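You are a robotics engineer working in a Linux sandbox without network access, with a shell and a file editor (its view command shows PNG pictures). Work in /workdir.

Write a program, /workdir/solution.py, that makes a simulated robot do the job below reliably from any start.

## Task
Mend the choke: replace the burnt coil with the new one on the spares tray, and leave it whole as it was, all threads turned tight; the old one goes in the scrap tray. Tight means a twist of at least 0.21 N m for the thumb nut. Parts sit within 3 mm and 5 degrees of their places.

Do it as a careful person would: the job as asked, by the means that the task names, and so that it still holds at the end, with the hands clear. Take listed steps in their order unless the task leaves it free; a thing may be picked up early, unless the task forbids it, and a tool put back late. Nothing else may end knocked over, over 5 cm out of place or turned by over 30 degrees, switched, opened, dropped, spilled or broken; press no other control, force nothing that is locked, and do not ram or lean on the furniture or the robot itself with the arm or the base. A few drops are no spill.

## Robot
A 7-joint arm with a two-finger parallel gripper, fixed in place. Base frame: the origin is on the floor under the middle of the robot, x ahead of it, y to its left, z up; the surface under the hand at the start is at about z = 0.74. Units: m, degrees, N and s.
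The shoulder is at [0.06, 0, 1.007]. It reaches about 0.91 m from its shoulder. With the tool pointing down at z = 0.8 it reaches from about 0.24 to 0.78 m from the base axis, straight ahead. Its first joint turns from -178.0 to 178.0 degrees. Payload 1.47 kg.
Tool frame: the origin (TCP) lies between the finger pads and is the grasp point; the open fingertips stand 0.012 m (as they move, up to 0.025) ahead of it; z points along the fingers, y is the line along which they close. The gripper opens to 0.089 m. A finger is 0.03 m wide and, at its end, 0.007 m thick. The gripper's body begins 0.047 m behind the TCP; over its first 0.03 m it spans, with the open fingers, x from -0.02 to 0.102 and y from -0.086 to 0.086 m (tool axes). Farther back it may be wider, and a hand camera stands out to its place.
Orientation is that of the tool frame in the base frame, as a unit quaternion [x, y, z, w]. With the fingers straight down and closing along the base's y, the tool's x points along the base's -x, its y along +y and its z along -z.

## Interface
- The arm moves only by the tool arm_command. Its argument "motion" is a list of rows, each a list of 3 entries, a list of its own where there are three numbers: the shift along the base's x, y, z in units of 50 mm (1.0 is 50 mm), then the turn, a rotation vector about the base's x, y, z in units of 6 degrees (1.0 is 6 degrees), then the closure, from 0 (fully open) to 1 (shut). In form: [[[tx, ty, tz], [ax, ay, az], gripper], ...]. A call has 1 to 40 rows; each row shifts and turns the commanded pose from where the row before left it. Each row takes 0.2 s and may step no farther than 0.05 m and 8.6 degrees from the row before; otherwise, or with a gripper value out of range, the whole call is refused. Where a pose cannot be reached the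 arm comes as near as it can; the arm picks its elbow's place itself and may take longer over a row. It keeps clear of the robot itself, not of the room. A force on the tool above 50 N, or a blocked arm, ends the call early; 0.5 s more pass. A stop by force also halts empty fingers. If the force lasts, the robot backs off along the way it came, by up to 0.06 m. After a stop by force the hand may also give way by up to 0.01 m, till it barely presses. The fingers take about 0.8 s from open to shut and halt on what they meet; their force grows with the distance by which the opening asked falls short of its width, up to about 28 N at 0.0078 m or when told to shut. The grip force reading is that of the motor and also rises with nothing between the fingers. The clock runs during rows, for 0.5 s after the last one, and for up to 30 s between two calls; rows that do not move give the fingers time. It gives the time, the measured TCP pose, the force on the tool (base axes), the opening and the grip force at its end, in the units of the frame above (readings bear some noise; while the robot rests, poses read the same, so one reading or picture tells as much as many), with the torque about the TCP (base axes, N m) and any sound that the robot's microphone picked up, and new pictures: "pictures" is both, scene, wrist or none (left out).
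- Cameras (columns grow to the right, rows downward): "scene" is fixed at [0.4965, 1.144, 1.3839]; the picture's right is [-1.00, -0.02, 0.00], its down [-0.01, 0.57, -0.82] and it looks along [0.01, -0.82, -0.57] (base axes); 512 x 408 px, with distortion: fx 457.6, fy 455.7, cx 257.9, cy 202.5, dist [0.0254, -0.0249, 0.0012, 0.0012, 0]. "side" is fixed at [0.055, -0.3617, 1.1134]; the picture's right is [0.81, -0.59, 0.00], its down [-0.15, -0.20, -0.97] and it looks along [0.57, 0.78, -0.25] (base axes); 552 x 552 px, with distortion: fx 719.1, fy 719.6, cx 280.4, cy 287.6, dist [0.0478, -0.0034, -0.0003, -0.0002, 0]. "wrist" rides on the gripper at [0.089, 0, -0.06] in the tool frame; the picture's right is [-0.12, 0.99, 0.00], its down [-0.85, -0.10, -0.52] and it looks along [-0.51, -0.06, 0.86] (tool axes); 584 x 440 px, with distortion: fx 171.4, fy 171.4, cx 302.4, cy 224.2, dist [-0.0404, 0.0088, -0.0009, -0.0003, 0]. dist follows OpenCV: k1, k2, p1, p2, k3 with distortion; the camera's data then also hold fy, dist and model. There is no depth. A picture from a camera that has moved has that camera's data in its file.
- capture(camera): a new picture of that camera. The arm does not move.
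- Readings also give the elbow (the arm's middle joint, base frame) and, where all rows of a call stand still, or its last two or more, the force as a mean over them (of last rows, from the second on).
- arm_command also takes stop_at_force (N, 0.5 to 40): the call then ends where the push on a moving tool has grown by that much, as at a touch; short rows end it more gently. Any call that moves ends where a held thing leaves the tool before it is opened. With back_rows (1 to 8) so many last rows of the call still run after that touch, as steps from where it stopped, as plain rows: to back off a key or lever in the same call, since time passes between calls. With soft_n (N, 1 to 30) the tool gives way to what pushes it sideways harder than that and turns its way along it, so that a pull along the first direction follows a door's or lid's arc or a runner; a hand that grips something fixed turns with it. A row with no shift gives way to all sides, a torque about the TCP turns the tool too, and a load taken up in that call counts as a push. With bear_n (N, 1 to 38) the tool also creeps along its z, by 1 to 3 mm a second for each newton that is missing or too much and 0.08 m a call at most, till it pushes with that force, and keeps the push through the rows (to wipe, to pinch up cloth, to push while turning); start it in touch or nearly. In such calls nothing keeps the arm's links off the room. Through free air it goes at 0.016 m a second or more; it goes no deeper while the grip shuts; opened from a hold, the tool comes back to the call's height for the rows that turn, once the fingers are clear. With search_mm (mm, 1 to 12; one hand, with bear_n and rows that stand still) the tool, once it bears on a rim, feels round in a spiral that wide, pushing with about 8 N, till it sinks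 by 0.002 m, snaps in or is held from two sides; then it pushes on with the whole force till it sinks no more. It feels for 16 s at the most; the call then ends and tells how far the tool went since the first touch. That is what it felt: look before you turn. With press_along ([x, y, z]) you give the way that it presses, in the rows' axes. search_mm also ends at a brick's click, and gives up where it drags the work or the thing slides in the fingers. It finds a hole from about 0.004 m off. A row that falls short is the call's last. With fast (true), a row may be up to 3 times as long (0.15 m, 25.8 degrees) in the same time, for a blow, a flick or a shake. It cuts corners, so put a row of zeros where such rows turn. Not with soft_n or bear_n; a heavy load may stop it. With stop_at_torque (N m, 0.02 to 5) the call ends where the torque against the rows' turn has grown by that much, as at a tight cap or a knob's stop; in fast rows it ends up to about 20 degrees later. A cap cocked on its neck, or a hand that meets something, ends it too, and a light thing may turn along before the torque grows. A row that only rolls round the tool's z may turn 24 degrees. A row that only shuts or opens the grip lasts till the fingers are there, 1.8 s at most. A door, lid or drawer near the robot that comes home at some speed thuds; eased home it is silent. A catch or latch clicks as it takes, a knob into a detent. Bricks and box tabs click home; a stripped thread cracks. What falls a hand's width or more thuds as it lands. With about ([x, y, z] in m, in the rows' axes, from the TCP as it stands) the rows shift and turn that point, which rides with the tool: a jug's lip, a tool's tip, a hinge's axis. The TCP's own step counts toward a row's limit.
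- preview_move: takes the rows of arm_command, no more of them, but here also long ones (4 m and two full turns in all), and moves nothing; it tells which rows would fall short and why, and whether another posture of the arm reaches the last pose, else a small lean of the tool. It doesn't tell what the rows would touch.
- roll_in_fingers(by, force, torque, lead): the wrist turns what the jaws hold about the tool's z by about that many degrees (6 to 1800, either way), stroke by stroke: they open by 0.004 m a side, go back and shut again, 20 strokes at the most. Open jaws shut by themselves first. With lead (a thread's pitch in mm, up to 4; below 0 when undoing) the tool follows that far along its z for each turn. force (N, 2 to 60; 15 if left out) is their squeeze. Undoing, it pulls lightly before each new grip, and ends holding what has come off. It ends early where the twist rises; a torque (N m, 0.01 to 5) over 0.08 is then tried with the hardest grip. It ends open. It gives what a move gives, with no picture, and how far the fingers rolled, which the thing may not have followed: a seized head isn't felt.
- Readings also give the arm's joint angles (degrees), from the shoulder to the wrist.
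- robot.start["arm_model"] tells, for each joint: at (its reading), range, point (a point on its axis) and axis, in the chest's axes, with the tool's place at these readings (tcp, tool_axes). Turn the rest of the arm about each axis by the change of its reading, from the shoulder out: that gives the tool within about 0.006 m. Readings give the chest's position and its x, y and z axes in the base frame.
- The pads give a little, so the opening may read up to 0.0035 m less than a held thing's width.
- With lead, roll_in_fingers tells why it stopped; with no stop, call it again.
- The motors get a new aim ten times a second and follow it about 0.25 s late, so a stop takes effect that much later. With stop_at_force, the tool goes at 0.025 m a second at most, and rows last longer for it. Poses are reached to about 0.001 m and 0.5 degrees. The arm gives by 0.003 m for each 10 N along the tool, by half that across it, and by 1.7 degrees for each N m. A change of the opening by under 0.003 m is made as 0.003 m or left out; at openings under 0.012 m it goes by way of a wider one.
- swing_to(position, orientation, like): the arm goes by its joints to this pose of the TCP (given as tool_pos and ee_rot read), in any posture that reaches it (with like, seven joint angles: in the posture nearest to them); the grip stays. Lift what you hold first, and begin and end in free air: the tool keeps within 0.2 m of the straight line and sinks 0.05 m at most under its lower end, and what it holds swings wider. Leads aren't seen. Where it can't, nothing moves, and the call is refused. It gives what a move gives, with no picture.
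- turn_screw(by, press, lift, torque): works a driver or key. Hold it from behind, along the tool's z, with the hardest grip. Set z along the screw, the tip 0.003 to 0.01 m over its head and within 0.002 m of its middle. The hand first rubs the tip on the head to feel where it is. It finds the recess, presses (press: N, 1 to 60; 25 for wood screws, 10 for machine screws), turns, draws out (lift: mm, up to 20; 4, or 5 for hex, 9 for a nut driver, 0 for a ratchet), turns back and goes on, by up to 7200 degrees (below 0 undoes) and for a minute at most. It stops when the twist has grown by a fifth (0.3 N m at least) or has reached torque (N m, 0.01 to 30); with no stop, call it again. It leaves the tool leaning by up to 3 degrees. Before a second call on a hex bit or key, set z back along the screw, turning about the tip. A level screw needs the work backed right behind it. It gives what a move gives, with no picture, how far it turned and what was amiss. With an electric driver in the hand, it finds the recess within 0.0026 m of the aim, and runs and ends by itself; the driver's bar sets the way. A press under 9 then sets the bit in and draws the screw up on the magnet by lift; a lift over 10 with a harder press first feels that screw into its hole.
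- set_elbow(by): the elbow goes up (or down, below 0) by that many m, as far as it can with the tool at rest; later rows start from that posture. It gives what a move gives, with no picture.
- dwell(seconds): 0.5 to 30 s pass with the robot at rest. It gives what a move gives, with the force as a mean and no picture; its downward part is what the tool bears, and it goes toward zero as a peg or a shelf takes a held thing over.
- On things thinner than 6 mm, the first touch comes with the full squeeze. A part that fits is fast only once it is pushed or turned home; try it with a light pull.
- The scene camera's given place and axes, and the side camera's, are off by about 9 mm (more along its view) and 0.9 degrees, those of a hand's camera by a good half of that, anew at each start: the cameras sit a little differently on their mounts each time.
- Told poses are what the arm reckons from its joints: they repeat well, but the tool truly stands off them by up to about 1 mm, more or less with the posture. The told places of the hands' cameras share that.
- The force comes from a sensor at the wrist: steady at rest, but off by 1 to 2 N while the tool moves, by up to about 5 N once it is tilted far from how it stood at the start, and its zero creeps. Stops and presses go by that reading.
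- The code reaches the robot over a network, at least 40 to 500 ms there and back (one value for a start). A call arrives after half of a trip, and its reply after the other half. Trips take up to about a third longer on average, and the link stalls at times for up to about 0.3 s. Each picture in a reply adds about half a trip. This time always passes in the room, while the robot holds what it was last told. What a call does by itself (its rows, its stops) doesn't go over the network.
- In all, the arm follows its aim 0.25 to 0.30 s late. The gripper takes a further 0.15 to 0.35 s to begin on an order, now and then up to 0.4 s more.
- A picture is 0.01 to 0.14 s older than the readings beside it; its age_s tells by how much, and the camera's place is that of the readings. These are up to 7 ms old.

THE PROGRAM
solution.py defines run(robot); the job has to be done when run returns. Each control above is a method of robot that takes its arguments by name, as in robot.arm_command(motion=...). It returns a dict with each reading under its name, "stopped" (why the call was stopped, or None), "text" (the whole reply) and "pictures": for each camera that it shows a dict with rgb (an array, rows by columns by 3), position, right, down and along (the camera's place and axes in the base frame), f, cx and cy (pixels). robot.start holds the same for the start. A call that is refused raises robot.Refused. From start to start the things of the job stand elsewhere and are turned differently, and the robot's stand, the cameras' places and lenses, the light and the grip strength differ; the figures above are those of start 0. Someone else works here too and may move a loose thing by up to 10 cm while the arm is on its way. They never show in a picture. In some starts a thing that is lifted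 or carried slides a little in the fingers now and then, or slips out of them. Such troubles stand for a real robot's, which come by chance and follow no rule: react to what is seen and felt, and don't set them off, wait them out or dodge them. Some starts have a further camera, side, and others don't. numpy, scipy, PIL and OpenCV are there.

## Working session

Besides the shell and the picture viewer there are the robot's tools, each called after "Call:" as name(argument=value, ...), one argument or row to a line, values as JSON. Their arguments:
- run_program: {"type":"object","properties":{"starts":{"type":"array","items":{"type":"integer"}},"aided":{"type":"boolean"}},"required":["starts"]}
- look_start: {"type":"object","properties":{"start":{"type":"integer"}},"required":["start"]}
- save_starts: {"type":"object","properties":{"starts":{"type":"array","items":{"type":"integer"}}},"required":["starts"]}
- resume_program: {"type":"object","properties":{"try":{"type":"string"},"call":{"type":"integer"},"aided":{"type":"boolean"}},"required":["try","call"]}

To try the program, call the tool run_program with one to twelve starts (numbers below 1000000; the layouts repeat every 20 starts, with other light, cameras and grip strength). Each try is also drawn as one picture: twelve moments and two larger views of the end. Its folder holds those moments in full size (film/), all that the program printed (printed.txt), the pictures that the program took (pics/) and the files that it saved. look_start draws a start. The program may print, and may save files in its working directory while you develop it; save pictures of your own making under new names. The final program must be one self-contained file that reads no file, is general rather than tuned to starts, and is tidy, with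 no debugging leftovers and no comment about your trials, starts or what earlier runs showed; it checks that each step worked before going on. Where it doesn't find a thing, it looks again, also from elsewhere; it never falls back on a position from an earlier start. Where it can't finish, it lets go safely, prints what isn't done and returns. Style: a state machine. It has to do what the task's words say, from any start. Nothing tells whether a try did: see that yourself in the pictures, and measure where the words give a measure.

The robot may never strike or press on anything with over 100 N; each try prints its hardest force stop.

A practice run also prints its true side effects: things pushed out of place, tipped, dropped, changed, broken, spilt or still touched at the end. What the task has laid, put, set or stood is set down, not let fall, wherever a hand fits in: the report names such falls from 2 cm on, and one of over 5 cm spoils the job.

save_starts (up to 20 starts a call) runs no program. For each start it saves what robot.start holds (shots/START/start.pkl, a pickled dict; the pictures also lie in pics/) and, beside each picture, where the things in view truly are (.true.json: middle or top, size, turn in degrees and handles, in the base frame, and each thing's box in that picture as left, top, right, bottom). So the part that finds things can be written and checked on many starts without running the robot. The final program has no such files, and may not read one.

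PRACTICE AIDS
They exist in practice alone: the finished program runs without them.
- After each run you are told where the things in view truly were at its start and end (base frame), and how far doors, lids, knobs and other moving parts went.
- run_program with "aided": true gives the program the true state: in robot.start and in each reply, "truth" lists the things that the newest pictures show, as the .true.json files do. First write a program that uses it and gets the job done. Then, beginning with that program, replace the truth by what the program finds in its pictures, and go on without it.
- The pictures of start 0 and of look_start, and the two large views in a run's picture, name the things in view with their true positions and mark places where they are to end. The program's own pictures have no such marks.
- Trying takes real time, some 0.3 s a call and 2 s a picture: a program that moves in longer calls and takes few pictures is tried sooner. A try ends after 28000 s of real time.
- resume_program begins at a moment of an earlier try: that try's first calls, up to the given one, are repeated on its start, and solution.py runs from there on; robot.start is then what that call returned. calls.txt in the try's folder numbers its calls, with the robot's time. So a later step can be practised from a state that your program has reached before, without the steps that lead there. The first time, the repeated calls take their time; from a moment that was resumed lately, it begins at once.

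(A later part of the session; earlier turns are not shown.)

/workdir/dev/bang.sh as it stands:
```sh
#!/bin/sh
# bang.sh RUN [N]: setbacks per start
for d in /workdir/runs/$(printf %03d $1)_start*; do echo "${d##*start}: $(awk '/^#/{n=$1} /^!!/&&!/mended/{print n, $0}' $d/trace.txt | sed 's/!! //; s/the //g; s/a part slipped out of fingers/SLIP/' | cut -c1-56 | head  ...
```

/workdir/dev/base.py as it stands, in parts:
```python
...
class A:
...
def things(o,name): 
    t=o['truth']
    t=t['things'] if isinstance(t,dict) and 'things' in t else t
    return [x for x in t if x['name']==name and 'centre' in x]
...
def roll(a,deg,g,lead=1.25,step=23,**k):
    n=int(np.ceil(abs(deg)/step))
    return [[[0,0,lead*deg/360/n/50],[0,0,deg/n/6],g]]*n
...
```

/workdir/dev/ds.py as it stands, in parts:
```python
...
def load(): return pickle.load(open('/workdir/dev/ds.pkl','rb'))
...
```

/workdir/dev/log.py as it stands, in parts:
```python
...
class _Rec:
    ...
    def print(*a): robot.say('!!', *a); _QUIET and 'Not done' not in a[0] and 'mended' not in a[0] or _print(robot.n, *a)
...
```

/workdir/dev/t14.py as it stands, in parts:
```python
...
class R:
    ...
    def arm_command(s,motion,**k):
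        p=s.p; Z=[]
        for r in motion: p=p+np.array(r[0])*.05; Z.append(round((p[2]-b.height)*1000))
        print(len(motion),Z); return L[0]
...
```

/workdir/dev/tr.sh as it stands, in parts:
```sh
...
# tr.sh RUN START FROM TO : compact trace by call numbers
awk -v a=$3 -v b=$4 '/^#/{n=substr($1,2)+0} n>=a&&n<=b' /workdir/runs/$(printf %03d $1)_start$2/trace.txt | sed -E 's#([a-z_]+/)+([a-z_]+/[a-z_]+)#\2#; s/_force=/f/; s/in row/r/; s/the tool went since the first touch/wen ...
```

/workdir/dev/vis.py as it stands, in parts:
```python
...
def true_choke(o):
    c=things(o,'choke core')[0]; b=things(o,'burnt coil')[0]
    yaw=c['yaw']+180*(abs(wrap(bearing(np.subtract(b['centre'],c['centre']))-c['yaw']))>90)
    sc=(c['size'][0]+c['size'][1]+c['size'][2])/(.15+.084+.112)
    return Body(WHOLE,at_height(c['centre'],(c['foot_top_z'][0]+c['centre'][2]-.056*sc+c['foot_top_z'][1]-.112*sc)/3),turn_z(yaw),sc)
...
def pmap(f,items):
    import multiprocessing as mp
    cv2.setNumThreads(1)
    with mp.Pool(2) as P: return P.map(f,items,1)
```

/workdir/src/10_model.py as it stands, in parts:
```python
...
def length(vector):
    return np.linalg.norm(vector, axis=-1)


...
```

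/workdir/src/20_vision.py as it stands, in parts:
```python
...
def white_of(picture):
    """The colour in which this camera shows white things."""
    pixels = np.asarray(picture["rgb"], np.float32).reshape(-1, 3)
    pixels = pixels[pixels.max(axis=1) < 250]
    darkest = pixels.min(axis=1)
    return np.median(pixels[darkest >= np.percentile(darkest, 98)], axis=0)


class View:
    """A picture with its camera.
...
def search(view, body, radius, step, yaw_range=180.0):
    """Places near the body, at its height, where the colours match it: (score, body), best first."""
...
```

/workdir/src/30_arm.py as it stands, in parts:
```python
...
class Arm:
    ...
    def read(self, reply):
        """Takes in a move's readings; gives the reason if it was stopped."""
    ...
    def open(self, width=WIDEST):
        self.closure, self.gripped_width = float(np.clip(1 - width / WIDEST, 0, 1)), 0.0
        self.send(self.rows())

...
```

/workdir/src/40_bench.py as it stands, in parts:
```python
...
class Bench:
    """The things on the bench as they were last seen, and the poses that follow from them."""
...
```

Call:
run_program(
  starts=[40,41,42,43,44,45,46,47,48,49,50,51],
  aided=true,
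)

```text
start 40: the program ran to its end; ended at 988 s after 444 calls; force stops 0; side effects: none; picture: runs/023_start40/film.png
truly, at the start (base frame, m): choke core middle [0.608, 0.352, 0.799], turned -33.0 degrees; coil middle [0.577, 0.372, 0.797], turned -33.0 degrees; coil middle [0.493, 0.652, 0.77], turned 68.0 degrees; yoke bar middle [0.608, 0.352, 0.836], turned -33.0 degrees; thumb nut middle [0.577, 0.372, 0.854], turned -33.0 degrees; thumb nut middle [0.639, 0.332, 0.854], turned -33.0 degrees; burnt coil middle [0.639, 0.331, 0.797], turned -33.0 degrees; scrap tray top [0.566, 0.101, 0.744], turned -90.0 degrees; scrap tray middle [0.566, 0.101, 0.753], turned -90.0 degrees
truly, at the end (base frame, m): choke core middle [0.608, 0.352, 0.799], turned -33.0 degrees; coil middle [0.577, 0.372, 0.797], turned -33.0 degrees; coil middle [0.639, 0.332, 0.797], turned -33.0 degrees; yoke bar middle [0.608, 0.352, 0.836], turned -34.0 degrees; thumb nut middle [0.577, 0.372, 0.854], turned -46.0 degrees; thumb nut middle [0.639, 0.332, 0.854], turned -5.0 degrees; burnt coil middle [0.568, 0.101, 0.769], turned -1.0 degrees; scrap tray top [0.566, 0.101, 0.744], turned -90.0 degrees; scrap tray middle [0.566, 0.101, 0.753], turned -90.0 degrees; leaflet middle [0.91, 0.314, 0.873], turned -106.0 degrees
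444 The choke is mended.

start 41: the program ran to its end; ended at 919 s after 453 calls; force stops 0; side effects: none; picture: runs/023_start41/film.png
truly, at the start (base frame, m): choke core middle [0.453, 0.541, 0.793], turned -156.0 degrees; coil middle [0.417, 0.762, 0.763], turned 136.0 degrees; coil middle [0.419, 0.526, 0.791], turned -156.0 degrees; yoke bar middle [0.454, 0.541, 0.83], turned -156.0 degrees; thumb nut middle [0.488, 0.557, 0.848], turned -156.0 degrees; thumb nut middle [0.419, 0.526, 0.848], turned -156.0 degrees; burnt coil middle [0.488, 0.557, 0.791], turned -156.0 degrees; scrap tray top [0.359, 0.345, 0.737], turned -165.0 degrees; scrap tray middle [0.359, 0.345, 0.747], turned -165.0 degrees
truly, at the end (base frame, m): choke core middle [0.454, 0.541, 0.793], turned -156.0 degrees; coil middle [0.488, 0.556, 0.79], turned 114.0 degrees; coil middle [0.419, 0.526, 0.79], turned -156.0 degrees; yoke bar middle [0.454, 0.541, 0.83], turned -156.0 degrees; thumb nut middle [0.488, 0.557, 0.848], turned 107.0 degrees; thumb nut middle [0.419, 0.526, 0.848], turned 102.0 degrees; burnt coil middle [0.358, 0.346, 0.763], turned -166.0 degrees; scrap tray top [0.359, 0.345, 0.737], turned -165.0 degrees; scrap tray middle [0.359, 0.345, 0.747], turned -165.0 degrees; leaflet middle [0.675, 0.299, 0.87], turned -98.0 degrees; spares tray middle [0.414, 0.778, 0.738], turned -90.0 degrees
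453 The choke is mended.

start 42: the program ran to its end; ended at 1244 s after 595 calls; force stops 0; side effects: none; picture: runs/023_start42/film.png
truly, at the start (base frame, m): choke core middle [0.466, 0.372, 0.801], turned -139.0 degrees; coil middle [0.58, 0.636, 0.774], turned 76.0 degrees; coil middle [0.44, 0.35, 0.799], turned -139.0 degrees; yoke bar middle [0.466, 0.372, 0.834], turned -139.0 degrees; thumb nut middle [0.491, 0.395, 0.85], turned -139.0 degrees; thumb nut middle [0.44, 0.35, 0.85], turned -139.0 degrees; burnt coil middle [0.491, 0.395, 0.799], turned -139.0 degrees; scrap tray top [0.569, -0.006, 0.751], turned -86.0 degrees; scrap tray middle [0.569, -0.006, 0.76], turned -86.0 degrees
truly, at the end (base frame, m): choke core middle [0.466, 0.373, 0.801], turned -139.0 degrees; coil middle [0.491, 0.394, 0.798], turned -139.0 degrees; coil middle [0.44, 0.351, 0.798], turned -139.0 degrees; yoke bar middle [0.465, 0.372, 0.834], turned -140.0 degrees; thumb nut middle [0.491, 0.395, 0.85], turned -15.0 degrees; thumb nut middle [0.44, 0.35, 0.85], turned -27.0 degrees; burnt coil middle [0.57, -0.006, 0.774], turned -177.0 degrees; scrap tray top [0.569, -0.006, 0.751], turned -86.0 degrees; leaflet middle [0.788, 0.259, 0.883], turned -92.0 degrees; spares tray middle [0.591, 0.655, 0.752], turned -85.0 degrees
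594 The choke is mended.

start 43: the program ran to its end; ended at 938 s after 455 calls; force stops 0; side effects: none; picture: runs/023_start43/film.png
truly, at the start (base frame, m): choke core middle [0.657, -0.032, 0.796], turned -111.0 degrees; coil middle [0.67, 0.0, 0.794], turned -111.0 degrees; coil middle [0.872, 0.109, 0.769], turned -133.0 degrees; yoke bar middle [0.657, -0.032, 0.83], turned -111.0 degrees; thumb nut middle [0.67, 0.0, 0.846], turned -111.0 degrees; thumb nut middle [0.645, -0.063, 0.846], turned -111.0 degrees; burnt coil middle [0.645, -0.064, 0.794], turned -111.0 degrees; scrap tray top [0.35, -0.37, 0.746], turned -131.0 degrees; scrap tray middle [0.35, -0.37, 0.757], turned -131.0 degrees; leaflet middle [0.706, -0.282, 0.875], turned -133.0 degrees
truly, at the end (base frame, m): choke core middle [0.657, -0.032, 0.796], turned -111.0 degrees; coil middle [0.67, 0.0, 0.794], turned -111.0 degrees; coil middle [0.645, -0.063, 0.794], turned -111.0 degrees; yoke bar middle [0.657, -0.032, 0.83], turned -111.0 degrees; thumb nut middle [0.67, 0.0, 0.846], turned 85.0 degrees; thumb nut middle [0.645, -0.063, 0.846], turned 120.0 degrees; burnt coil middle [0.346, -0.367, 0.769], turned 140.0 degrees; scrap tray top [0.35, -0.37, 0.746], turned -131.0 degrees; leaflet middle [0.706, -0.282, 0.875], turned -133.0 degrees; spares tray middle [0.876, 0.087, 0.747], turned -155.0 degrees
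455 The choke is mended.

start 44: the program ran to its end; ended at 1067 s after 565 calls; force stops 0; side effects: none; picture: runs/023_start44/film.png
truly, at the start (base frame, m): choke core middle [0.435, 0.394, 0.8], turned -95.0 degrees; coil middle [0.439, 0.43, 0.798], turned -95.0 degrees; coil middle [0.46, 0.634, 0.772], turned -61.0 degrees; yoke bar middle [0.435, 0.394, 0.836], turned -95.0 degrees; thumb nut middle [0.439, 0.429, 0.852], turned -95.0 degrees; thumb nut middle [0.432, 0.359, 0.852], turned -95.0 degrees; burnt coil middle [0.432, 0.358, 0.798], turned -95.0 degrees; scrap tray top [0.413, 0.074, 0.747], turned -101.0 degrees; scrap tray middle [0.413, 0.074, 0.757], turned -101.0 degrees; leaflet middle [0.729, 0.314, 0.886], turned -84.0 degrees
truly, at the end (base frame, m): choke core middle [0.435, 0.394, 0.8], turned -95.0 degrees; coil middle [0.439, 0.429, 0.798], turned -95.0 degrees; coil middle [0.433, 0.359, 0.798], turned -5.0 degrees; yoke bar middle [0.436, 0.395, 0.835], turned -94.0 degrees; thumb nut middle [0.439, 0.429, 0.852], turned -152.0 degrees; thumb nut middle [0.432, 0.359, 0.852], turned -161.0 degrees; burnt coil middle [0.41, 0.075, 0.771], turned 171.0 degrees; scrap tray top [0.413, 0.074, 0.747], turned -101.0 degrees; spares tray middle [0.474, 0.628, 0.749], turned -81.0 degrees; leaflet middle [0.729, 0.314, 0.886], turned -84.0 degrees; scrap tray middle [0.413, 0.074, 0.757], turned -101.0 degrees
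565 The choke is mended.

start 45: the program ran to its end; ended at 1117 s after 528 calls; force stops 0; side effects: none; picture: runs/023_start45/film.png
truly, at the start (base frame, m): choke core middle [0.497, 0.228, 0.791], turned -105.0 degrees; coil middle [0.507, 0.262, 0.789], turned -105.0 degrees; coil middle [0.526, 0.626, 0.763], turned 44.0 degrees; yoke bar middle [0.497, 0.228, 0.827], turned -105.0 degrees; thumb nut middle [0.507, 0.262, 0.843], turned -105.0 degrees; thumb nut middle [0.488, 0.193, 0.843], turned -105.0 degrees; burnt coil middle [0.488, 0.193, 0.789], turned -105.0 degrees; scrap tray top [0.574, 0.04, 0.739], turned -87.0 degrees; scrap tray middle [0.574, 0.04, 0.749], turned -87.0 degrees; spares tray middle [0.509, 0.625, 0.739], turned -86.0 degrees; leaflet middle [0.856, 0.26, 0.875], turned -99.0 degrees
truly, at the end (base frame, m): choke core middle [0.497, 0.228, 0.791], turned -105.0 degrees; coil middle [0.506, 0.262, 0.789], turned -105.0 degrees; coil middle [0.488, 0.193, 0.789], turned 75.0 degrees; yoke bar middle [0.498, 0.228, 0.827], turned -105.0 degrees; thumb nut middle [0.506, 0.262, 0.843], turned -45.0 degrees; thumb nut middle [0.488, 0.193, 0.843], turned -85.0 degrees; burnt coil middle [0.574, 0.04, 0.763], turned -177.0 degrees; scrap tray top [0.574, 0.04, 0.739], turned -87.0 degrees; scrap tray middle [0.574, 0.04, 0.749], turned -87.0 degrees
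528 The choke is mended.

start 46: the program ran to its end; ended at 1026 s after 517 calls; force stops 0; side effects: none; picture: runs/023_start46/film.png
truly, at the start (base frame, m): choke core middle [0.723, 0.028, 0.798], turned 171.0 degrees; coil middle [0.758, 0.023, 0.796], turned 171.0 degrees; coil middle [0.866, 0.178, 0.769], turned -130.0 degrees; yoke bar middle [0.723, 0.028, 0.833], turned 171.0 degrees; thumb nut middle [0.758, 0.023, 0.85], turned 171.0 degrees; thumb nut middle [0.688, 0.034, 0.85], turned 171.0 degrees; burnt coil middle [0.688, 0.034, 0.796], turned 171.0 degrees; scrap tray top [0.448, -0.239, 0.745], turned -149.0 degrees
truly, at the end (base frame, m): choke core middle [0.723, 0.028, 0.798], turned 171.0 degrees; coil middle [0.758, 0.023, 0.795], turned 171.0 degrees; coil middle [0.688, 0.034, 0.795], turned 171.0 degrees; yoke bar middle [0.724, 0.028, 0.833], turned 172.0 degrees; thumb nut middle [0.758, 0.023, 0.85], turned 156.0 degrees; thumb nut middle [0.688, 0.034, 0.85], turned 127.0 degrees; burnt coil middle [0.444, -0.233, 0.77], turned 121.0 degrees; scrap tray top [0.448, -0.239, 0.745], turned -149.0 degrees; leaflet middle [0.812, -0.303, 0.881], turned -124.0 degrees; spares tray middle [0.859, 0.171, 0.746], turned -90.0 degrees; scrap tray middle [0.448, -0.239, 0.756], turned -149.0 degrees
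517 The choke is mended.

start 47: the program ran to its end; ended at 1028 s after 491 calls; force stops 0; side effects: none; picture: runs/023_start47/film.png
truly, at the start (base frame, m): choke core middle [0.335, -0.414, 0.791], turned -126.0 degrees; coil middle [0.687, -0.376, 0.761], turned 126.0 degrees; coil middle [0.313, -0.445, 0.789], turned -126.0 degrees; yoke bar middle [0.335, -0.414, 0.829], turned -126.0 degrees; thumb nut middle [0.357, -0.384, 0.846], turned -126.0 degrees; thumb nut middle [0.313, -0.445, 0.846], turned -126.0 degrees; burnt coil middle [0.357, -0.384, 0.789], turned -126.0 degrees; scrap tray top [0.067, -0.435, 0.735], turned 170.0 degrees; leaflet middle [0.362, -0.626, 0.866], turned -169.0 degrees; scrap tray middle [0.067, -0.435, 0.744], turned 170.0 degrees
truly, at the end (base frame, m): choke core middle [0.335, -0.414, 0.791], turned -126.0 degrees; coil middle [0.357, -0.384, 0.789], turned 54.0 degrees; coil middle [0.313, -0.444, 0.789], turned -126.0 degrees; yoke bar middle [0.335, -0.413, 0.829], turned -126.0 degrees; thumb nut middle [0.357, -0.384, 0.846], turned 157.0 degrees; thumb nut middle [0.313, -0.444, 0.846], turned 166.0 degrees; burnt coil middle [0.066, -0.436, 0.761], turned -100.0 degrees; scrap tray top [0.067, -0.435, 0.735], turned 170.0 degrees; leaflet middle [0.362, -0.626, 0.866], turned -169.0 degrees; scrap tray middle [0.067, -0.435, 0.744], turned 170.0 degrees
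491 The choke is mended.

start 48: the program ran to its end; ended at 955 s after 457 calls; force stops 0; side effects: none; picture: runs/023_start48/film.png
truly, at the start (base frame, m): choke core middle [0.521, 0.445, 0.796], turned -145.0 degrees; coil middle [0.552, 0.466, 0.794], turned -145.0 degrees; coil middle [0.488, 0.613, 0.766], turned -77.0 degrees; yoke bar middle [0.521, 0.445, 0.834], turned -145.0 degrees; thumb nut middle [0.552, 0.466, 0.852], turned -145.0 degrees; thumb nut middle [0.49, 0.423, 0.852], turned -145.0 degrees; burnt coil middle [0.49, 0.423, 0.794], turned -145.0 degrees; scrap tray top [0.561, -0.035, 0.74], turned -84.0 degrees
truly, at the end (base frame, m): choke core middle [0.521, 0.445, 0.796], turned -145.0 degrees; coil middle [0.552, 0.466, 0.794], turned -145.0 degrees; coil middle [0.49, 0.423, 0.794], turned -55.0 degrees; yoke bar middle [0.521, 0.444, 0.834], turned -145.0 degrees; thumb nut middle [0.552, 0.466, 0.852], turned -100.0 degrees; thumb nut middle [0.49, 0.423, 0.852], turned -105.0 degrees; burnt coil middle [0.562, -0.035, 0.766], turned -174.0 degrees; scrap tray top [0.561, -0.035, 0.74], turned -84.0 degrees; leaflet middle [0.775, 0.437, 0.859], turned -90.0 degrees; spares tray middle [0.476, 0.604, 0.741], turned -99.0 degrees
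457 The choke is mended.

start 49: the program ran to its end; ended at 936 s after 478 calls; force stops 0; side effects: none; picture: runs/023_start49/film.png
truly, at the start (base frame, m): choke core middle [0.297, 0.47, 0.798], turned -54.0 degrees; coil middle [0.275, 0.5, 0.796], turned -54.0 degrees; coil middle [-0.009, 0.653, 0.768], turned 118.0 degrees; yoke bar middle [0.297, 0.47, 0.834], turned -54.0 degrees; thumb nut middle [0.275, 0.5, 0.852], turned -54.0 degrees; thumb nut middle [0.318, 0.44, 0.852], turned -54.0 degrees; burnt coil middle [0.319, 0.44, 0.796], turned -54.0 degrees; scrap tray top [0.49, 0.248, 0.744], turned -36.0 degrees; scrap tray middle [0.49, 0.248, 0.754], turned -36.0 degrees; leaflet middle [0.502, 0.663, 0.863], turned -39.0 degrees
truly, at the end (base frame, m): choke core middle [0.297, 0.47, 0.798], turned -54.0 degrees; coil middle [0.276, 0.5, 0.795], turned -54.0 degrees; coil middle [0.319, 0.441, 0.795], turned 126.0 degrees; yoke bar middle [0.298, 0.47, 0.834], turned -53.0 degrees; thumb nut middle [0.276, 0.5, 0.852], turned -150.0 degrees; thumb nut middle [0.319, 0.441, 0.852], turned 178.0 degrees; burnt coil middle [0.493, 0.249, 0.769], turned -127.0 degrees; scrap tray top [0.49, 0.248, 0.744], turned -36.0 degrees; leaflet middle [0.502, 0.663, 0.863], turned -39.0 degrees; scrap tray middle [0.49, 0.248, 0.754], turned -36.0 degrees
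478 The choke is mended.

start 50: the program ran to its end; ended at 1073 s after 506 calls; force stops 0; side effects: none; picture: runs/023_start50/film.png
truly, at the start (base frame, m): choke core middle [0.518, 0.36, 0.797], turned -63.0 degrees; coil middle [0.501, 0.392, 0.795], turned -63.0 degrees; coil middle [0.576, 0.583, 0.768], turned -164.0 degrees; yoke bar middle [0.518, 0.36, 0.833], turned -63.0 degrees; thumb nut middle [0.501, 0.391, 0.849], turned -63.0 degrees; thumb nut middle [0.534, 0.328, 0.849], turned -63.0 degrees; burnt coil middle [0.534, 0.328, 0.795], turned -63.0 degrees; scrap tray top [0.491, 0.017, 0.744], turned -80.0 degrees; scrap tray middle [0.491, 0.017, 0.754], turned -80.0 degrees
truly, at the end (base frame, m): choke core middle [0.517, 0.36, 0.797], turned -63.0 degrees; coil middle [0.501, 0.391, 0.795], turned -63.0 degrees; coil middle [0.534, 0.328, 0.795], turned -63.0 degrees; yoke bar middle [0.517, 0.361, 0.833], turned -63.0 degrees; thumb nut middle [0.501, 0.391, 0.849], turned 106.0 degrees; thumb nut middle [0.534, 0.328, 0.849], turned 105.0 degrees; burnt coil middle [0.493, 0.017, 0.768], turned -171.0 degrees; scrap tray top [0.491, 0.017, 0.744], turned -80.0 degrees; leaflet middle [0.773, 0.319, 0.863], turned -86.0 degrees; spares tray middle [0.589, 0.572, 0.745], turned -87.0 degrees; scrap tray middle [0.491, 0.017, 0.754], turned -80.0 degrees
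506 The choke is mended.

start 51: the program ran to its end; ended at 1060 s after 542 calls; force stops 0; side effects: none; picture: runs/023_start51/film.png
truly, at the start (base frame, m): choke core middle [0.574, 0.325, 0.79], turned -91.0 degrees; coil middle [0.574, 0.358, 0.788], turned -91.0 degrees; coil middle [0.486, 0.514, 0.764], turned -151.0 degrees; yoke bar middle [0.574, 0.325, 0.822], turned -91.0 degrees; thumb nut middle [0.574, 0.358, 0.837], turned -91.0 degrees; thumb nut middle [0.573, 0.293, 0.837], turned -91.0 degrees; burnt coil middle [0.573, 0.293, 0.788], turned -91.0 degrees; scrap tray top [0.412, 0.169, 0.742], turned -10.0 degrees
truly, at the end (base frame, m): choke core middle [0.574, 0.325, 0.79], turned -91.0 degrees; coil middle [0.575, 0.358, 0.788], turned -91.0 degrees; coil middle [0.573, 0.293, 0.788], turned -91.0 degrees; yoke bar middle [0.574, 0.324, 0.822], turned -92.0 degrees; thumb nut middle [0.575, 0.358, 0.837], turned -12.0 degrees; thumb nut middle [0.573, 0.293, 0.837], turned 0.0 degrees; burnt coil middle [0.408, 0.17, 0.764], turned 170.0 degrees; scrap tray top [0.412, 0.169, 0.742], turned -10.0 degrees; scrap tray middle [0.412, 0.169, 0.753], turned -10.0 degrees; spares tray middle [0.486, 0.514, 0.743], turned -89.0 degrees; leaflet middle [0.803, 0.263, 0.867], turned -84.0 degrees
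542 The choke is mended.
```

```bash
cd /workdir && cp -r src dev/src_run023; dev/bang.sh 23; cat > dev/tw.py <<'E'
"""tw.py RUN: twists at tightening"""
import re,glob,sys
for d in sorted(glob.glob(f'/workdir/runs/{int(sys.argv[1]):03d}_start*')):
    idle=0; runs=[]; cur=None
    for l in open(d+'/trace.txt'):
        m=re.match(r'#(\d+) \S+ (\S+) .* j(\S+) F\[.*\] M(\S+)',l)
        if not m: continue
        if m[2].endswith('regrip/move'): idle=float(m[4])
        if m[2].endswith('tighten'):
            if cur is None: cur=[]; runs.append(cur)
            cur.append(round(100*(float(m[4])-idle)))
        else: cur=None
    print(d.split('start')[-1],' | '.join(f'{len(r)}:'+','.join(map(str,r[-7:])) for r in runs))
E
python3 dev/tw.py 23
```

```text
40: 
41: 
42: #165 REMOVE_NUTS: SLIP|#198 SCRAP_BURNT_COIL: SLIP|#282 FIT_NEW_COIL: SLIP|
43: 
44: 
45: #92 REMOVE_NUTS: SLIP|#253 FIT_NEW_COIL: SLIP|
46: 
47: 
48: 
49: #221 FIT_NEW_COIL: SLIP|#301 FIT_NUTS: SLIP|
50: 
51: #338 FIT_NUTS: SLIP|
40 2:34,37 | 9:3,11,16,24,34,26,36
41 10:17,11,9,2,-3,26,41 | 8:8,8,-3,20,25,38,41
42 22:21,12,3,-8,-8,20,43 | 23:15,22,32,31,17,18,14
43 13:19,11,8,4,-6,22,39 | 4:13,21,38,32
44 16:5,25,23,20,11,6,9 | 23:20,16,14,12,4,3,-5 | 20:-2,17,21,18,20,13,12 | 23:25,18,16,13,12,7,6
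45 12:12,16,8,4,-1,7,37 | 21:17,14,5,-1,-6,12,41
46 22:16,11,1,0,-2,29,36 | 18:17,4,10,-1,-11,15,33
47 9:13,20,-3,8,-2,41,45 | 3:28,36,41
48 6:1,-2,13,24,34,45 | 3:14,38,34
49 3:25,47,40 | 9:21,2,1,-11,27,35,40
50 23:24,23,24,17,15,2,1 | 23:-9,21,33,23,21,16,12 | 23:2,-1,6,21,19,18,18
51 23:10,14,0,0,15,33,29 | 13:8,16,11,3,5,18,36
```

View /workdir/runs/023_start42/film.png

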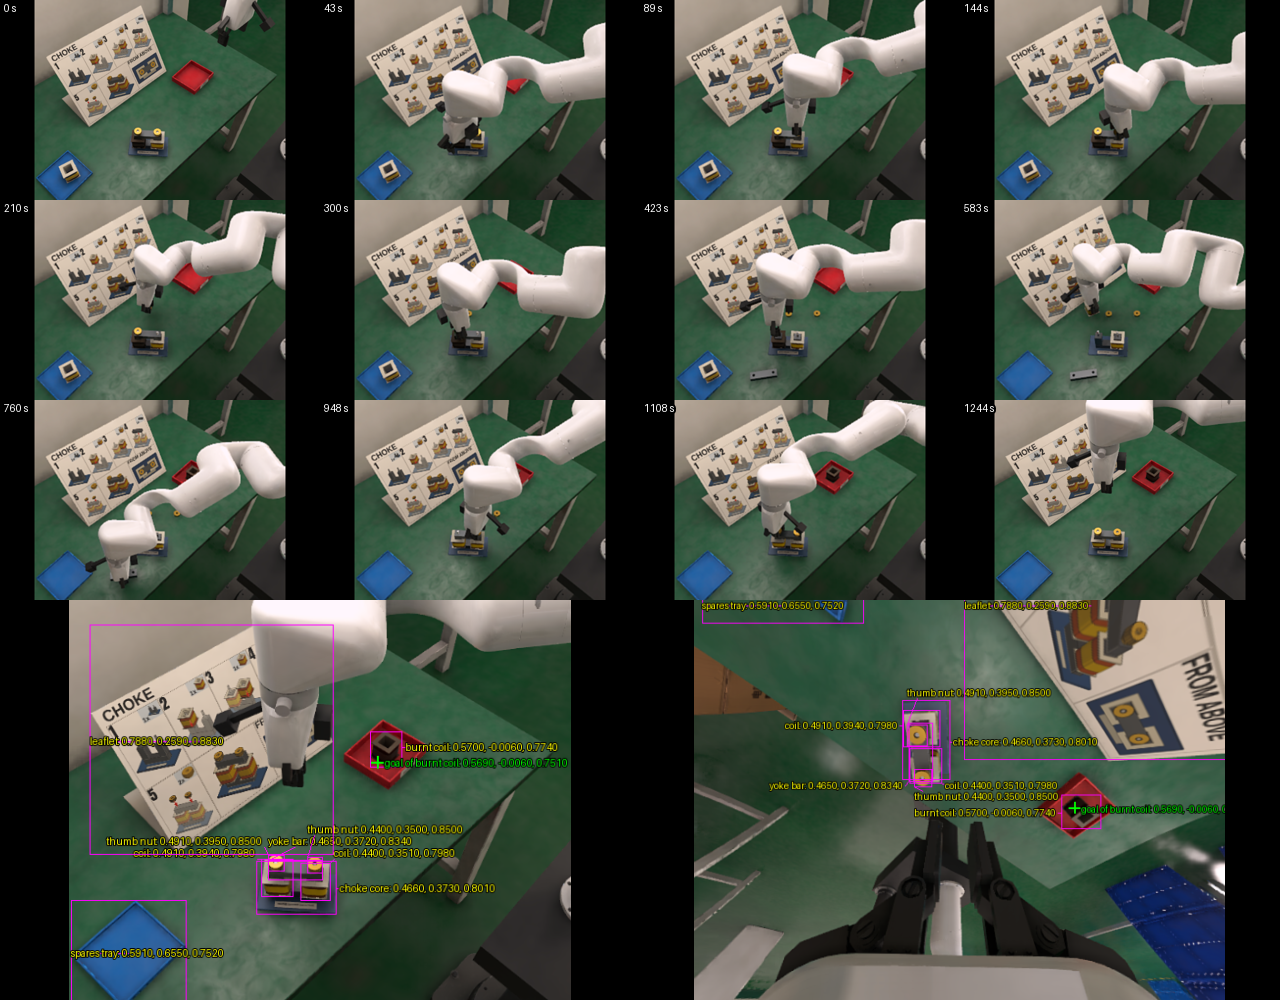

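```bash
cd /workdir && sed -i 's/r\[-7:\]/r[-int((sys.argv+[7])[2]):]/' dev/tw.py && python3 dev/tw.py 23 30 | grep -E '^(42|44|50|45|51)'; grep -E "screw_down" runs/023_start44/trace.txt | sed -E 's#([a-z_]+/)+([a-z_]+/[a-z_]+)#\2#; s/([^0-9])0\./\1./g; s/ p\[[^]]*\]//' | awk 'NR>=28 && NR<=78' | cut -c1-120
```

```text
42 22:21,20,29,34,22,21,18,10,8,-4,-5,24,27,21,28,21,12,3,-8,-8,20,43 | 23:22,17,9,6,7,0,11,25,29,25,24,18,6,4,2,-4,15,22,32,31,17,18,14
44 16:22,22,21,21,11,13,3,2,-6,5,25,23,20,11,6,9 | 23:14,10,9,5,-7,4,27,22,21,15,7,6,2,-4,6,27,20,16,14,12,4,3,-5 | 20:-1,-3,0,6,21,27,25,16,18,13,13,8,0,-2,17,21,18,20,13,12 | 23:20,18,6,6,1,-9,-4,27,21,21,12,12,8,0,-3,-6,25,18,16,13,12,7,6
45 12:16,18,36,30,19,12,16,8,4,-1,7,37 | 21:27,19,26,30,22,17,11,7,2,-6,12,35,24,19,17,14,5,-1,-6,12,41
50 23:13,12,7,3,-5,6,24,24,23,19,12,12,6,3,-6,-7,24,23,24,17,15,2,1 | 23:25,22,14,9,6,5,-4,-10,23,27,22,17,13,11,3,0,-9,21,33,23,21,16,12 | 23:22,29,20,14,16,10,8,4,-2,-3,26,23,21,16,12,10,2,-1,6,21,19,18,18
51 23:19,18,25,21,25,14,10,5,13,-2,-10,21,24,23,23,16,10,14,0,0,15,33,29 | 13:12,15,35,30,19,18,8,16,11,3,5,18,36
#362 t702.9 regrip/move 1  h-161.4 t.0,-.2 j-131 F[-.2,-.7,-.8] M-.02 w.0392 g0 
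#363 t704.1 shut/open 1  h-161.5 t.0,-.2 j-131 F[-.4,-.8,-.7] M-.03 w.028 g20 
#364 t710.7 screw_down/spin 30 torque=.15 h-101.9 t.4,.0 j150 F[1.4,-3.3,-.7] M.01 w.028 g20 
#365 t711.9 regrip/open 1  h-101.4 t.1,.1 j150 F[.1,-1.4,-1.3] M-.01 w.0392 g0 
#366 t715.3 regrip/spin 14  h-161.2 t-.0,.2 j-132 F[-.4,-1.0,-.6] M-.02 w.0392 g0 
#367 t716.1 regrip/move 1  h-161.5 t.1,.2 j-132 F[-.8,-.6,-.5] M-.02 w.0392 g0 
#368 t717.5 shut/open 1  h-161.5 t-.1,-.2 j-131 F[-.5,-1.2,-.2] M-.01 w.028 g20 
#369 t724.1 screw_down/spin 30 torque=.15 h-101.4 t-.0,-.3 j150 F[-.6,-.9,-.2] M-.03 w.028 g20 
#370 t725.3 regrip/open 1  h-101.6 t-.0,-.3 j150 F[-.4,-.7,-1.5] M-.02 w.0392 g0 
#371 t728.7 regrip/spin 14  h-160.9 t.0,-.2 j-132 F[-.5,-.7,-.3] M-.02 w.0392 g0 
#372 t729.5 regrip/move 1  h-161.9 t.2,.1 j-131 F[-.2,-.5,-.2] M-.02 w.0392 g0 
#373 t731.0 shut/open 1  h-161.9 t.2,.1 j-131 F[-.5,.1,-.5] M-.03 w.0272 g20 
#374 t738.4 screw_down/spin 30 torque=.15 h-101.9 t.3,.2 j150 F[.4,.0,-2.4] M-.05 w.0272 g20 
#375 t740.3 regrip/open 1  h-101.8 t.3,.2 j150 F[-.3,-.4,-1.6] M-.02 w.0395 g0 
#376 t743.8 regrip/spin 14  h-161.4 t.1,-.1 j-132 F[-.7,-.5,-.6] M-.03 w.0395 g0 
#377 t744.5 regrip/move 1  h-161.6 t.1,-.1 j-132 F[-.4,-.5,-.3] M-.02 w.0395 g0 
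#378 t746.0 shut/open 1  h-161.7 t.1,-.2 j-132 F[-.5,-1.3,-.2] M-.04 w.0283 g20 
#379 t751.6 screw_down/spin 30 torque=.15 h-39.3 t-.0,.3 j90 F[-1.0,.3,-.6] M-.24 w.0272 g20 in row 26: the torque grew 
#380 t752.8 screw_down/tighten 3  h-42.2 t-.2,.2 j93 F[-.2,-1.2,-.6] M.2 w.0272 g20 
#381 t754.2 screw_down/tighten 3  h-46.5 t-.1,.2 j97 F[-.5,-.4,-.3] M.2 w.0272 g20 
#382 t755.4 screw_down/tighten 3  h-50.6 t-.1,.0 j101 F[-.3,-.6,-.3] M.19 w.0277 g20 
#383 t756.7 screw_down/tighten 3  h-54.4 t-.1,.1 j104 F[-.5,-.6,-.4] M.19 w.028 g20 
#384 t758.0 screw_down/tighten 3  h-58.7 t-.2,.1 j108 F[-.3,-.4,-.3] M.09 w.0283 g20 
#385 t759.1 screw_down/tighten 3  h-62.7 t-.2,.1 j112 F[-.4,-.6,-.4] M.11 w.0283 g19 
#386 t760.4 screw_down/tighten 3  h-66.5 t-.2,.1 j116 F[-.1,-.4,-.4] M.01 w.0283 g20 
#387 t761.6 screw_down/tighten 3  h-70.5 t-.3,.1 j119 F[-.6,1.0,-.2] M.0 w.028 g20 
#388 t762.8 screw_down/tighten 3  h-74.9 t.2,.3 j124 F[-.8,.1,-.3] M-.08 w.0277 g20 
#389 t764.0 screw_down/tighten 3  h-78.6 t-.2,.5 j127 F[-.7,-.7,-.2] M.03 w.0272 g20 
#390 t765.2 screw_down/tighten 3  h-82.3 t-.3,.3 j130 F[.3,-.0,-.2] M.23 w.0272 g20 
#391 t766.4 screw_down/tighten 3  h-86.3 t-.4,.1 j134 F[2.0,.5,-.2] M.21 w.0277 g20 
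#392 t767.6 screw_down/tighten 3  h-90.3 t-.4,.1 j138 F[.4,-.4,-.1] M.18 w.028 g20 
#393 t768.8 screw_down/tighten 3  h-94.5 t.0,.3 j142 F[.2,-.8,-.2] M.09 w.0283 g20 
#394 t770.0 screw_down/tighten 3  h-98.4 t-.1,.2 j146 F[1.6,.9,-.3] M.04 w.0283 g19 
#395 t771.2 screw_down/tighten 3  h-102.6 t-.1,.2 j150 F[-.1,-.5,-.1] M.07 w.0283 g20 
#396 t772.4 regrip/open 1  h-102.7 t-.1,.2 j150 F[-.4,-.6,-.2] M-.02 w.0395 g0 
#397 t775.9 regrip/spin 14  h-161.4 t-.0,.1 j-133 F[.0,-.6,-.5] M-.02 w.0395 g0 
#398 t776.7 regrip/move 1  h-161.6 t-.0,.1 j-133 F[.1,-.6,-.5] M-.02 w.0395 g0 
#399 t777.9 shut/open 1  h-161.6 t-.0,.0 j-133 F[-.2,-.7,-.6] M.02 w.028 g20 
#400 t778.7 screw_down/spin 30 torque=.15 h-163.1 t.1,.0 j-131 F[-.4,-.9,-.4] M-.1 w.028 g20 in row 2: the torque grew b
#401 t780.0 screw_down/tighten 3  h-167.0 t.1,.0 j-128 F[-.2,-.8,-.3] M.12 w.0283 g20 
#402 t781.2 screw_down/tighten 3  h-170.9 t.1,.0 j-124 F[-.1,-.3,-.2] M.08 w.0283 g19 
#403 t782.4 screw_down/tighten 3  h-174.8 t.1,.1 j-120 F[-.2,-.5,-.5] M.07 w.0283 g20 
#404 t783.6 screw_down/tighten 3  h-179.0 t.1,.1 j-117 F[-.0,-.8,-.4] M.03 w.028 g20 
#405 t784.8 screw_down/tighten 3  h177.0 t.1,.1 j-113 F[-.2,-.2,-.3] M-.09 w.0277 g20 
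#406 t786.0 screw_down/tighten 3  h173.1 t.1,.1 j-109 F[.2,-.7,-.5] M.02 w.0272 g20 
#407 t787.2 screw_down/tighten 3  h169.4 t.1,.1 j-106 F[-.7,-1.0,-.0] M.25 w.0272 g20 
#408 t788.4 screw_down/tighten 3  h165.4 t.1,.1 j-102 F[-.2,-.2,-.4] M.2 w.0277 g20 
#409 t789.6 screw_down/tighten 3  h161.2 t.1,.1 j-98 F[-.2,-.2,-.3] M.19 w.028 g19 
#410 t790.8 screw_down/tighten 3  h157.0 t.1,-.0 j-95 F[-.4,-.4,-.3] M.13 w.0283 g20 
#411 t792.0 screw_down/tighten 3  h152.9 t.2,-.1 j-91 F[-.2,-.4,-.5] M.05 w.0283 g20 
#412 t793.2 screw_down/tighten 3  h149.1 t.3,.0 j-87 F[-.2,-.3,-.3] M.04 w.0283 g20 
```

```bash
cd /workdir && python3 - <<'E'
import re,glob,statistics as st
G={}
for d in sorted(glob.glob('/workdir/runs/0*_start*/trace.txt')):
    g=[int(m) for m in re.findall(r'shut/open .* w0\.0[2-5]\S* g(\d+)',open(d).read())]
    if g: G[int(d.split('start')[-1].split('/')[0])]=st.median(g)
print(sorted((v,k) for k,v in G.items()))
E
tail -3 runs/023_start44/calls.txt; grep -E "release/open" runs/023_start44/trace.txt | tail -2 | cut -c1-170; cat dev/e8.py | head -40
```

```text
[(20, 11), (20, 44), (21, 4), (21, 33), (24.0, 50), (25, 17), (25.0, 19), (25, 26), (26, 22), (27, 2), (28.0, 0), (28, 1), (28, 3), (28, 5), (28, 6), (28, 7), (28, 8), (28, 9), (28, 10), (28, 12), (28, 13), (28, 14), (28, 15), (28, 16), (28.0, 18), (28, 20), (28, 21), (28, 27), (28, 34), (28, 35), (28, 36), (28.0, 37), (28, 38), (28.0, 39), (28, 40), (28, 41), (28.0, 42), (28, 43), (28.0, 45), (28, 46), (28, 47), (28, 48), (28, 49), (28.0, 51)]
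563 1063.1 s arm_command
564 1063.2 s capture
565 1066.8 s arm_command
#424 t809.3 fit_nuts/fit/release/open 1  p[0.4388,0.4295,0.8757] h105.1 t0.3,-0.2 j-46 F[-0.3,-0.5,-0.9] M-0.03 w0.0367 g0 
#552 t1043.9 fit_nuts/fit/release/open 1  p[0.4323,0.359,0.874] h101.4 t0.2,0.0 j-51 F[-0.8,-1.2,-0.3] M-0.03 w0.0372 g0 
def run(robot):
    a=A(robot)
    def do(tag,rows,**k):
        o=robot.arm_command(motion=rows,pictures='wrist',**k); rep(tag,o)
    def rep(tag,o):
        a.o=o; a.p=np.array(o['tool_pos']); a.R=Rot.from_quat(o['ee_rot']).as_matrix()
        t=things(o,'thumb nut')[-1]; c=things(o,'choke core')[0]
        print(tag,o['clock'],a.p,round(Rot.from_matrix(a.R@DOWN).as_euler('ZYX',degrees=True)[0],1),'nut',t['yaw']-c['yaw'],'core',c['centre'][:2],c['yaw'],o.get('mean force',o['wrist_force']),o['moment'][2],str(o['stopped'])[:40])
    do('up',[[Z,Z,.55],[[0,0,.05],Z,.55],[Z,Z,1]])
    do('undo',roll(a,50,1,step=5))
    for T in (.08,.12,.16,.2,.25,.3,.35,.4,.5):
        robot.arm_command(motion=[[Z,Z,.55],[Z,Z,1]])
        do(f'T{T}',roll(a,-40,1,0,step=2),stop_at_torque=T)
    do('undo',roll(a,90,1,step=5))
    o=robot.roll_in_fingers(by=200,lead=1.25,torque=.3,force=28); print({k:v for k,v in o.items() if k not in robot.start},o['stopped'])
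    do('after',[[Z,Z,1]])
    for k in range(8): do('push',[[[0,.02,0],Z,1]]+[[Z,Z,1]]*3)
```

```bash
cd /workdir && cat dev/base.py > solution.py && cat >> solution.py <<'E'
def run(robot):
    a=A(robot); out=[]
    def do(rows):
        o=robot.arm_command(motion=rows,pictures='wrist'); p=np.array(o['tool_pos'])
        t=min(things(o,'thumb nut'),key=lambda t:np.linalg.norm(np.array(t['centre'])-p))
        out.append(f"{t['yaw']:.0f}:{100*o['moment'][2]:.0f}")
    do([[Z,Z,.58]]*2); do([[Z,Z,1]]+[[Z,Z,1]]*2); out.append('UNDO')
    for i in range(22): do(roll(a,1.5,1,0)+[[Z,Z,1]]*2)
    out.append('DO')
    for i in range(34): do(roll(a,-1.5,1,0)+[[Z,Z,1]]*2)
    print(' '.join(out))
E
```

```text
(no output)
```

Call:
resume_program(
  try="023_start44",
  call=424,
  aided=true,
)

```text
start 44: the program ran to its end; ended at 883 s after 58 calls; force stops 0; side effects: ck nut1 is still touched; picture: runs/024_start44/film.png
truly, at the start (base frame, m): choke core middle [0.435, 0.394, 0.8], turned -95.0 degrees; coil middle [0.439, 0.43, 0.798], turned -95.0 degrees; coil middle [0.46, 0.634, 0.772], turned -61.0 degrees; yoke bar middle [0.435, 0.394, 0.836], turned -95.0 degrees; thumb nut middle [0.439, 0.429, 0.852], turned -95.0 degrees; thumb nut middle [0.432, 0.359, 0.852], turned -95.0 degrees; burnt coil middle [0.432, 0.358, 0.798], turned -95.0 degrees; scrap tray top [0.413, 0.074, 0.747], turned -101.0 degrees; scrap tray middle [0.413, 0.074, 0.757], turned -101.0 degrees; leaflet middle [0.729, 0.314, 0.886], turned -84.0 degrees
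truly, at the end (base frame, m): choke core middle [0.435, 0.394, 0.8], turned -95.0 degrees; coil middle [0.439, 0.429, 0.798], turned -95.0 degrees; coil middle [0.433, 0.359, 0.798], turned -5.0 degrees; yoke bar middle [0.435, 0.395, 0.835], turned -94.0 degrees; thumb nut middle [0.439, 0.429, 0.852], turned -153.0 degrees; thumb nut middle [0.314, 0.513, 0.751], turned -80.0 degrees; burnt coil middle [0.41, 0.075, 0.771], turned 171.0 degrees; scrap tray top [0.413, 0.074, 0.747], turned -101.0 degrees; spares tray middle [0.474, 0.628, 0.749], turned -81.0 degrees; leaflet middle [0.729, 0.314, 0.886], turned -84.0 degrees; scrap tray middle [0.413, 0.074, 0.757], turned -101.0 degrees
start t 809.3 [0.4384 0.4297 0.8756] [-74.89   0.27  -0.21] F [-0.3, -0.4, -0.3] M [0.06, -0.05, -0.03] w 0.0367 0.0 [23.5, 27.7, 29.5, 99.2, -15.5, 57.3, -46.4] None
-153:-2 -153:-8 UNDO -153:-23 -152:-21 -152:-20 -152:-16 -152:-14 -152:-16 -152:-16 -152:-18 -152:-12 -152:-9 -152:-9 -152:-10 -152:-6 -152:-4 -152:-6 -152:-4 -152:-2 -152:2 -152:5 -152:-8 -152:-16 -151:-23 DO -151:12 -152:20 -152:19 -152:25 -152:23 -152:17 -152:14 -152:17 -152:15 -152:14 -152:11 -152:12 -152:11 -152:10 -152:10 -152:7 -152:4 -152:4 -152:1 -152:1 -152:-7 -152:-6 -152:-6 -152:-6 -152:6 -152:13 -153:23 -153:22 -153:26 -153:19 -153:14 -153:19 -153:12 -153:10
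```

Call:
save_starts(
  starts=[1000,1001,1002,1003,1004,1005,1006,1007,1008,1009,1010,1011,1012,1013,1014,1015,1016,1017,1018,1019],
)

```text
shots/1000: start.pkl, pics/000_scene.true.json, pics/000_wrist.true.json, pics/000_side.true.json
shots/1001: start.pkl, pics/000_scene.true.json, pics/000_wrist.true.json, pics/000_side.true.json
shots/1002: start.pkl, pics/000_scene.true.json, pics/000_wrist.true.json, pics/000_side.true.json
shots/1003: start.pkl, pics/000_scene.true.json, pics/000_wrist.true.json, pics/000_side.true.json
shots/1004: start.pkl, pics/000_scene.true.json, pics/000_wrist.true.json, pics/000_side.true.json
shots/1005: start.pkl, pics/000_scene.true.json, pics/000_wrist.true.json, pics/000_side.true.json
shots/1006: start.pkl, pics/000_scene.true.json, pics/000_wrist.true.json, pics/000_side.true.json
shots/1007: start.pkl, pics/000_scene.true.json, pics/000_wrist.true.json, pics/000_side.true.json
shots/1008: start.pkl, pics/000_scene.true.json, pics/000_wrist.true.json, pics/000_side.true.json
shots/1009: start.pkl, pics/000_scene.true.json, pics/000_wrist.true.json, pics/000_side.true.json
shots/1010: start.pkl, pics/000_scene.true.json, pics/000_wrist.true.json, pics/000_side.true.json
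shots/1011: start.pkl, pics/000_scene.true.json, pics/000_wrist.true.json, pics/000_side.true.json
shots/1012: start.pkl, pics/000_scene.true.json, pics/000_wrist.true.json, pics/000_side.true.json
shots/1013: start.pkl, pics/000_scene.true.json, pics/000_wrist.true.json, pics/000_side.true.json
shots/1014: start.pkl, pics/000_scene.true.json, pics/000_wrist.true.json, pics/000_side.true.json
shots/1015: start.pkl, pics/000_scene.true.json, pics/000_wrist.true.json, pics/000_side.true.json
shots/1016: start.pkl, pics/000_scene.true.json, pics/000_wrist.true.json, pics/000_side.true.json
shots/1017: start.pkl, pics/000_scene.true.json, pics/000_wrist.true.json, pics/000_side.true.json
shots/1018: start.pkl, pics/000_scene.true.json, pics/000_wrist.true.json, pics/000_side.true.json
shots/1019: start.pkl, pics/000_scene.true.json, pics/000_wrist.true.json, pics/000_side.true.json
```

Call:
save_starts(
  starts=[73120,73121,73122,73123,73124,73125,73126,73127,73128,73129,73130,73131,73132,73133,73134,73135,73136,73137,73138,73139],
)

```text
shots/73120: start.pkl, pics/000_scene.true.json, pics/000_wrist.true.json, pics/000_side.true.json
shots/73121: start.pkl, pics/000_scene.true.json, pics/000_wrist.true.json, pics/000_side.true.json
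shots/73122: start.pkl, pics/000_scene.true.json, pics/000_wrist.true.json, pics/000_side.true.json
shots/73123: start.pkl, pics/000_scene.true.json, pics/000_wrist.true.json, pics/000_side.true.json
shots/73124: start.pkl, pics/000_scene.true.json, pics/000_wrist.true.json, pics/000_side.true.json
shots/73125: start.pkl, pics/000_scene.true.json, pics/000_wrist.true.json, pics/000_side.true.json
shots/73126: start.pkl, pics/000_scene.true.json, pics/000_wrist.true.json, pics/000_side.true.json
shots/73127: start.pkl, pics/000_scene.true.json, pics/000_wrist.true.json, pics/000_side.true.json
shots/73128: start.pkl, pics/000_scene.true.json, pics/000_wrist.true.json, pics/000_side.true.json
shots/73129: start.pkl, pics/000_scene.true.json, pics/000_wrist.true.json, pics/000_side.true.json
shots/73130: start.pkl, pics/000_scene.true.json, pics/000_wrist.true.json, pics/000_side.true.json
shots/73131: start.pkl, pics/000_scene.true.json, pics/000_wrist.true.json, pics/000_side.true.json
shots/73132: start.pkl, pics/000_scene.true.json, pics/000_wrist.true.json, pics/000_side.true.json
shots/73133: start.pkl, pics/000_scene.true.json, pics/000_wrist.true.json, pics/000_side.true.json
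shots/73134: start.pkl, pics/000_scene.true.json, pics/000_wrist.true.json, pics/000_side.true.json
shots/73135: start.pkl, pics/000_scene.true.json, pics/000_wrist.true.json, pics/000_side.true.json
shots/73136: start.pkl, pics/000_scene.true.json, pics/000_wrist.true.json, pics/000_side.true.json
shots/73137: start.pkl, pics/000_scene.true.json, pics/000_wrist.true.json, pics/000_side.true.json
shots/73138: start.pkl, pics/000_scene.true.json, pics/000_wrist.true.json, pics/000_side.true.json
shots/73139: start.pkl, pics/000_scene.true.json, pics/000_wrist.true.json, pics/000_side.true.json
```

```bash
cd /workdir/dev && cat > t15.py <<'E'
from vis import *
import json,collections
tilts=collections.Counter(); names=collections.Counter(); cams=collections.Counter(); nut=[]; rows=[]
def one(d):
    s=int(d.split('/')[-1]); T={}
    o=pickle.load(open(d+'/start.pkl','rb'))
    for f in glob.glob(d+'/pics/*.true.json'):
        t=json.load(open(f)); t=t['things'] if isinstance(t,dict) else t
        for x in t:
            if 'centre' in x: T[(x['name'],tuple(x['centre']))]=x
    o['truth']=list(T.values()); err=None
    try:
        c=true_choke(o); sc=o['pictures']['scene']; b=Bench()
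        g=search(View(sc,white_of(sc)),b.choke,.95,.006)[:1]
        err=round(length((g[0][1].position-c.position)[:2])*1000) if g else -1
    except IndexError: c=None
    return s,o['truth'],tuple(sorted(o['pictures'])),err,c and (c.position,c.scale),o['tool_pos'],o['joint angles']
R=pmap(one,glob.glob('/workdir/shots/*'))
for s,T,cam,err,c,tp,j in R:
    cams[cam]+=1
    for x in T: tilts[(x['name'],round(x['tilt']/10)*10)]+=1
    if c: nut+=[(x['centre'][2]-c[0][2])/c[1]*1000 for x in T if x['name']=='thumb nut']
print(len(R),dict(tilts),dict(cams),min(nut),max(nut))
print('scene search off:',[(r[0],r[3]) for r in R if r[3] is None or r[3]<0 or r[3]>70])
print('z',min(r[4][0][2] for r in R if r[4]),max(r[4][0][2] for r in R if r[4]),'scale',min(r[4][1] for r in R if r[4]),max(r[4][1] for r in R if r[4]))
E
python3 t15.py
```

```text
60 {('choke core', 0): 60, ('coil', 0): 120, ('yoke bar', 0): 60, ('thumb nut', 0): 120, ('burnt coil', 0): 60, ('scrap tray', 0): 40, ('leaflet', 0): 12, ('spares tray', 0): 8} {('scene', 'side', 'wrist'): 60} 106.66043613707164 108.28021978021967
scene search off: []
z 0.7314489402697496 0.7497244701348748 scale 0.9277456647398845 1.0751445086705202
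```

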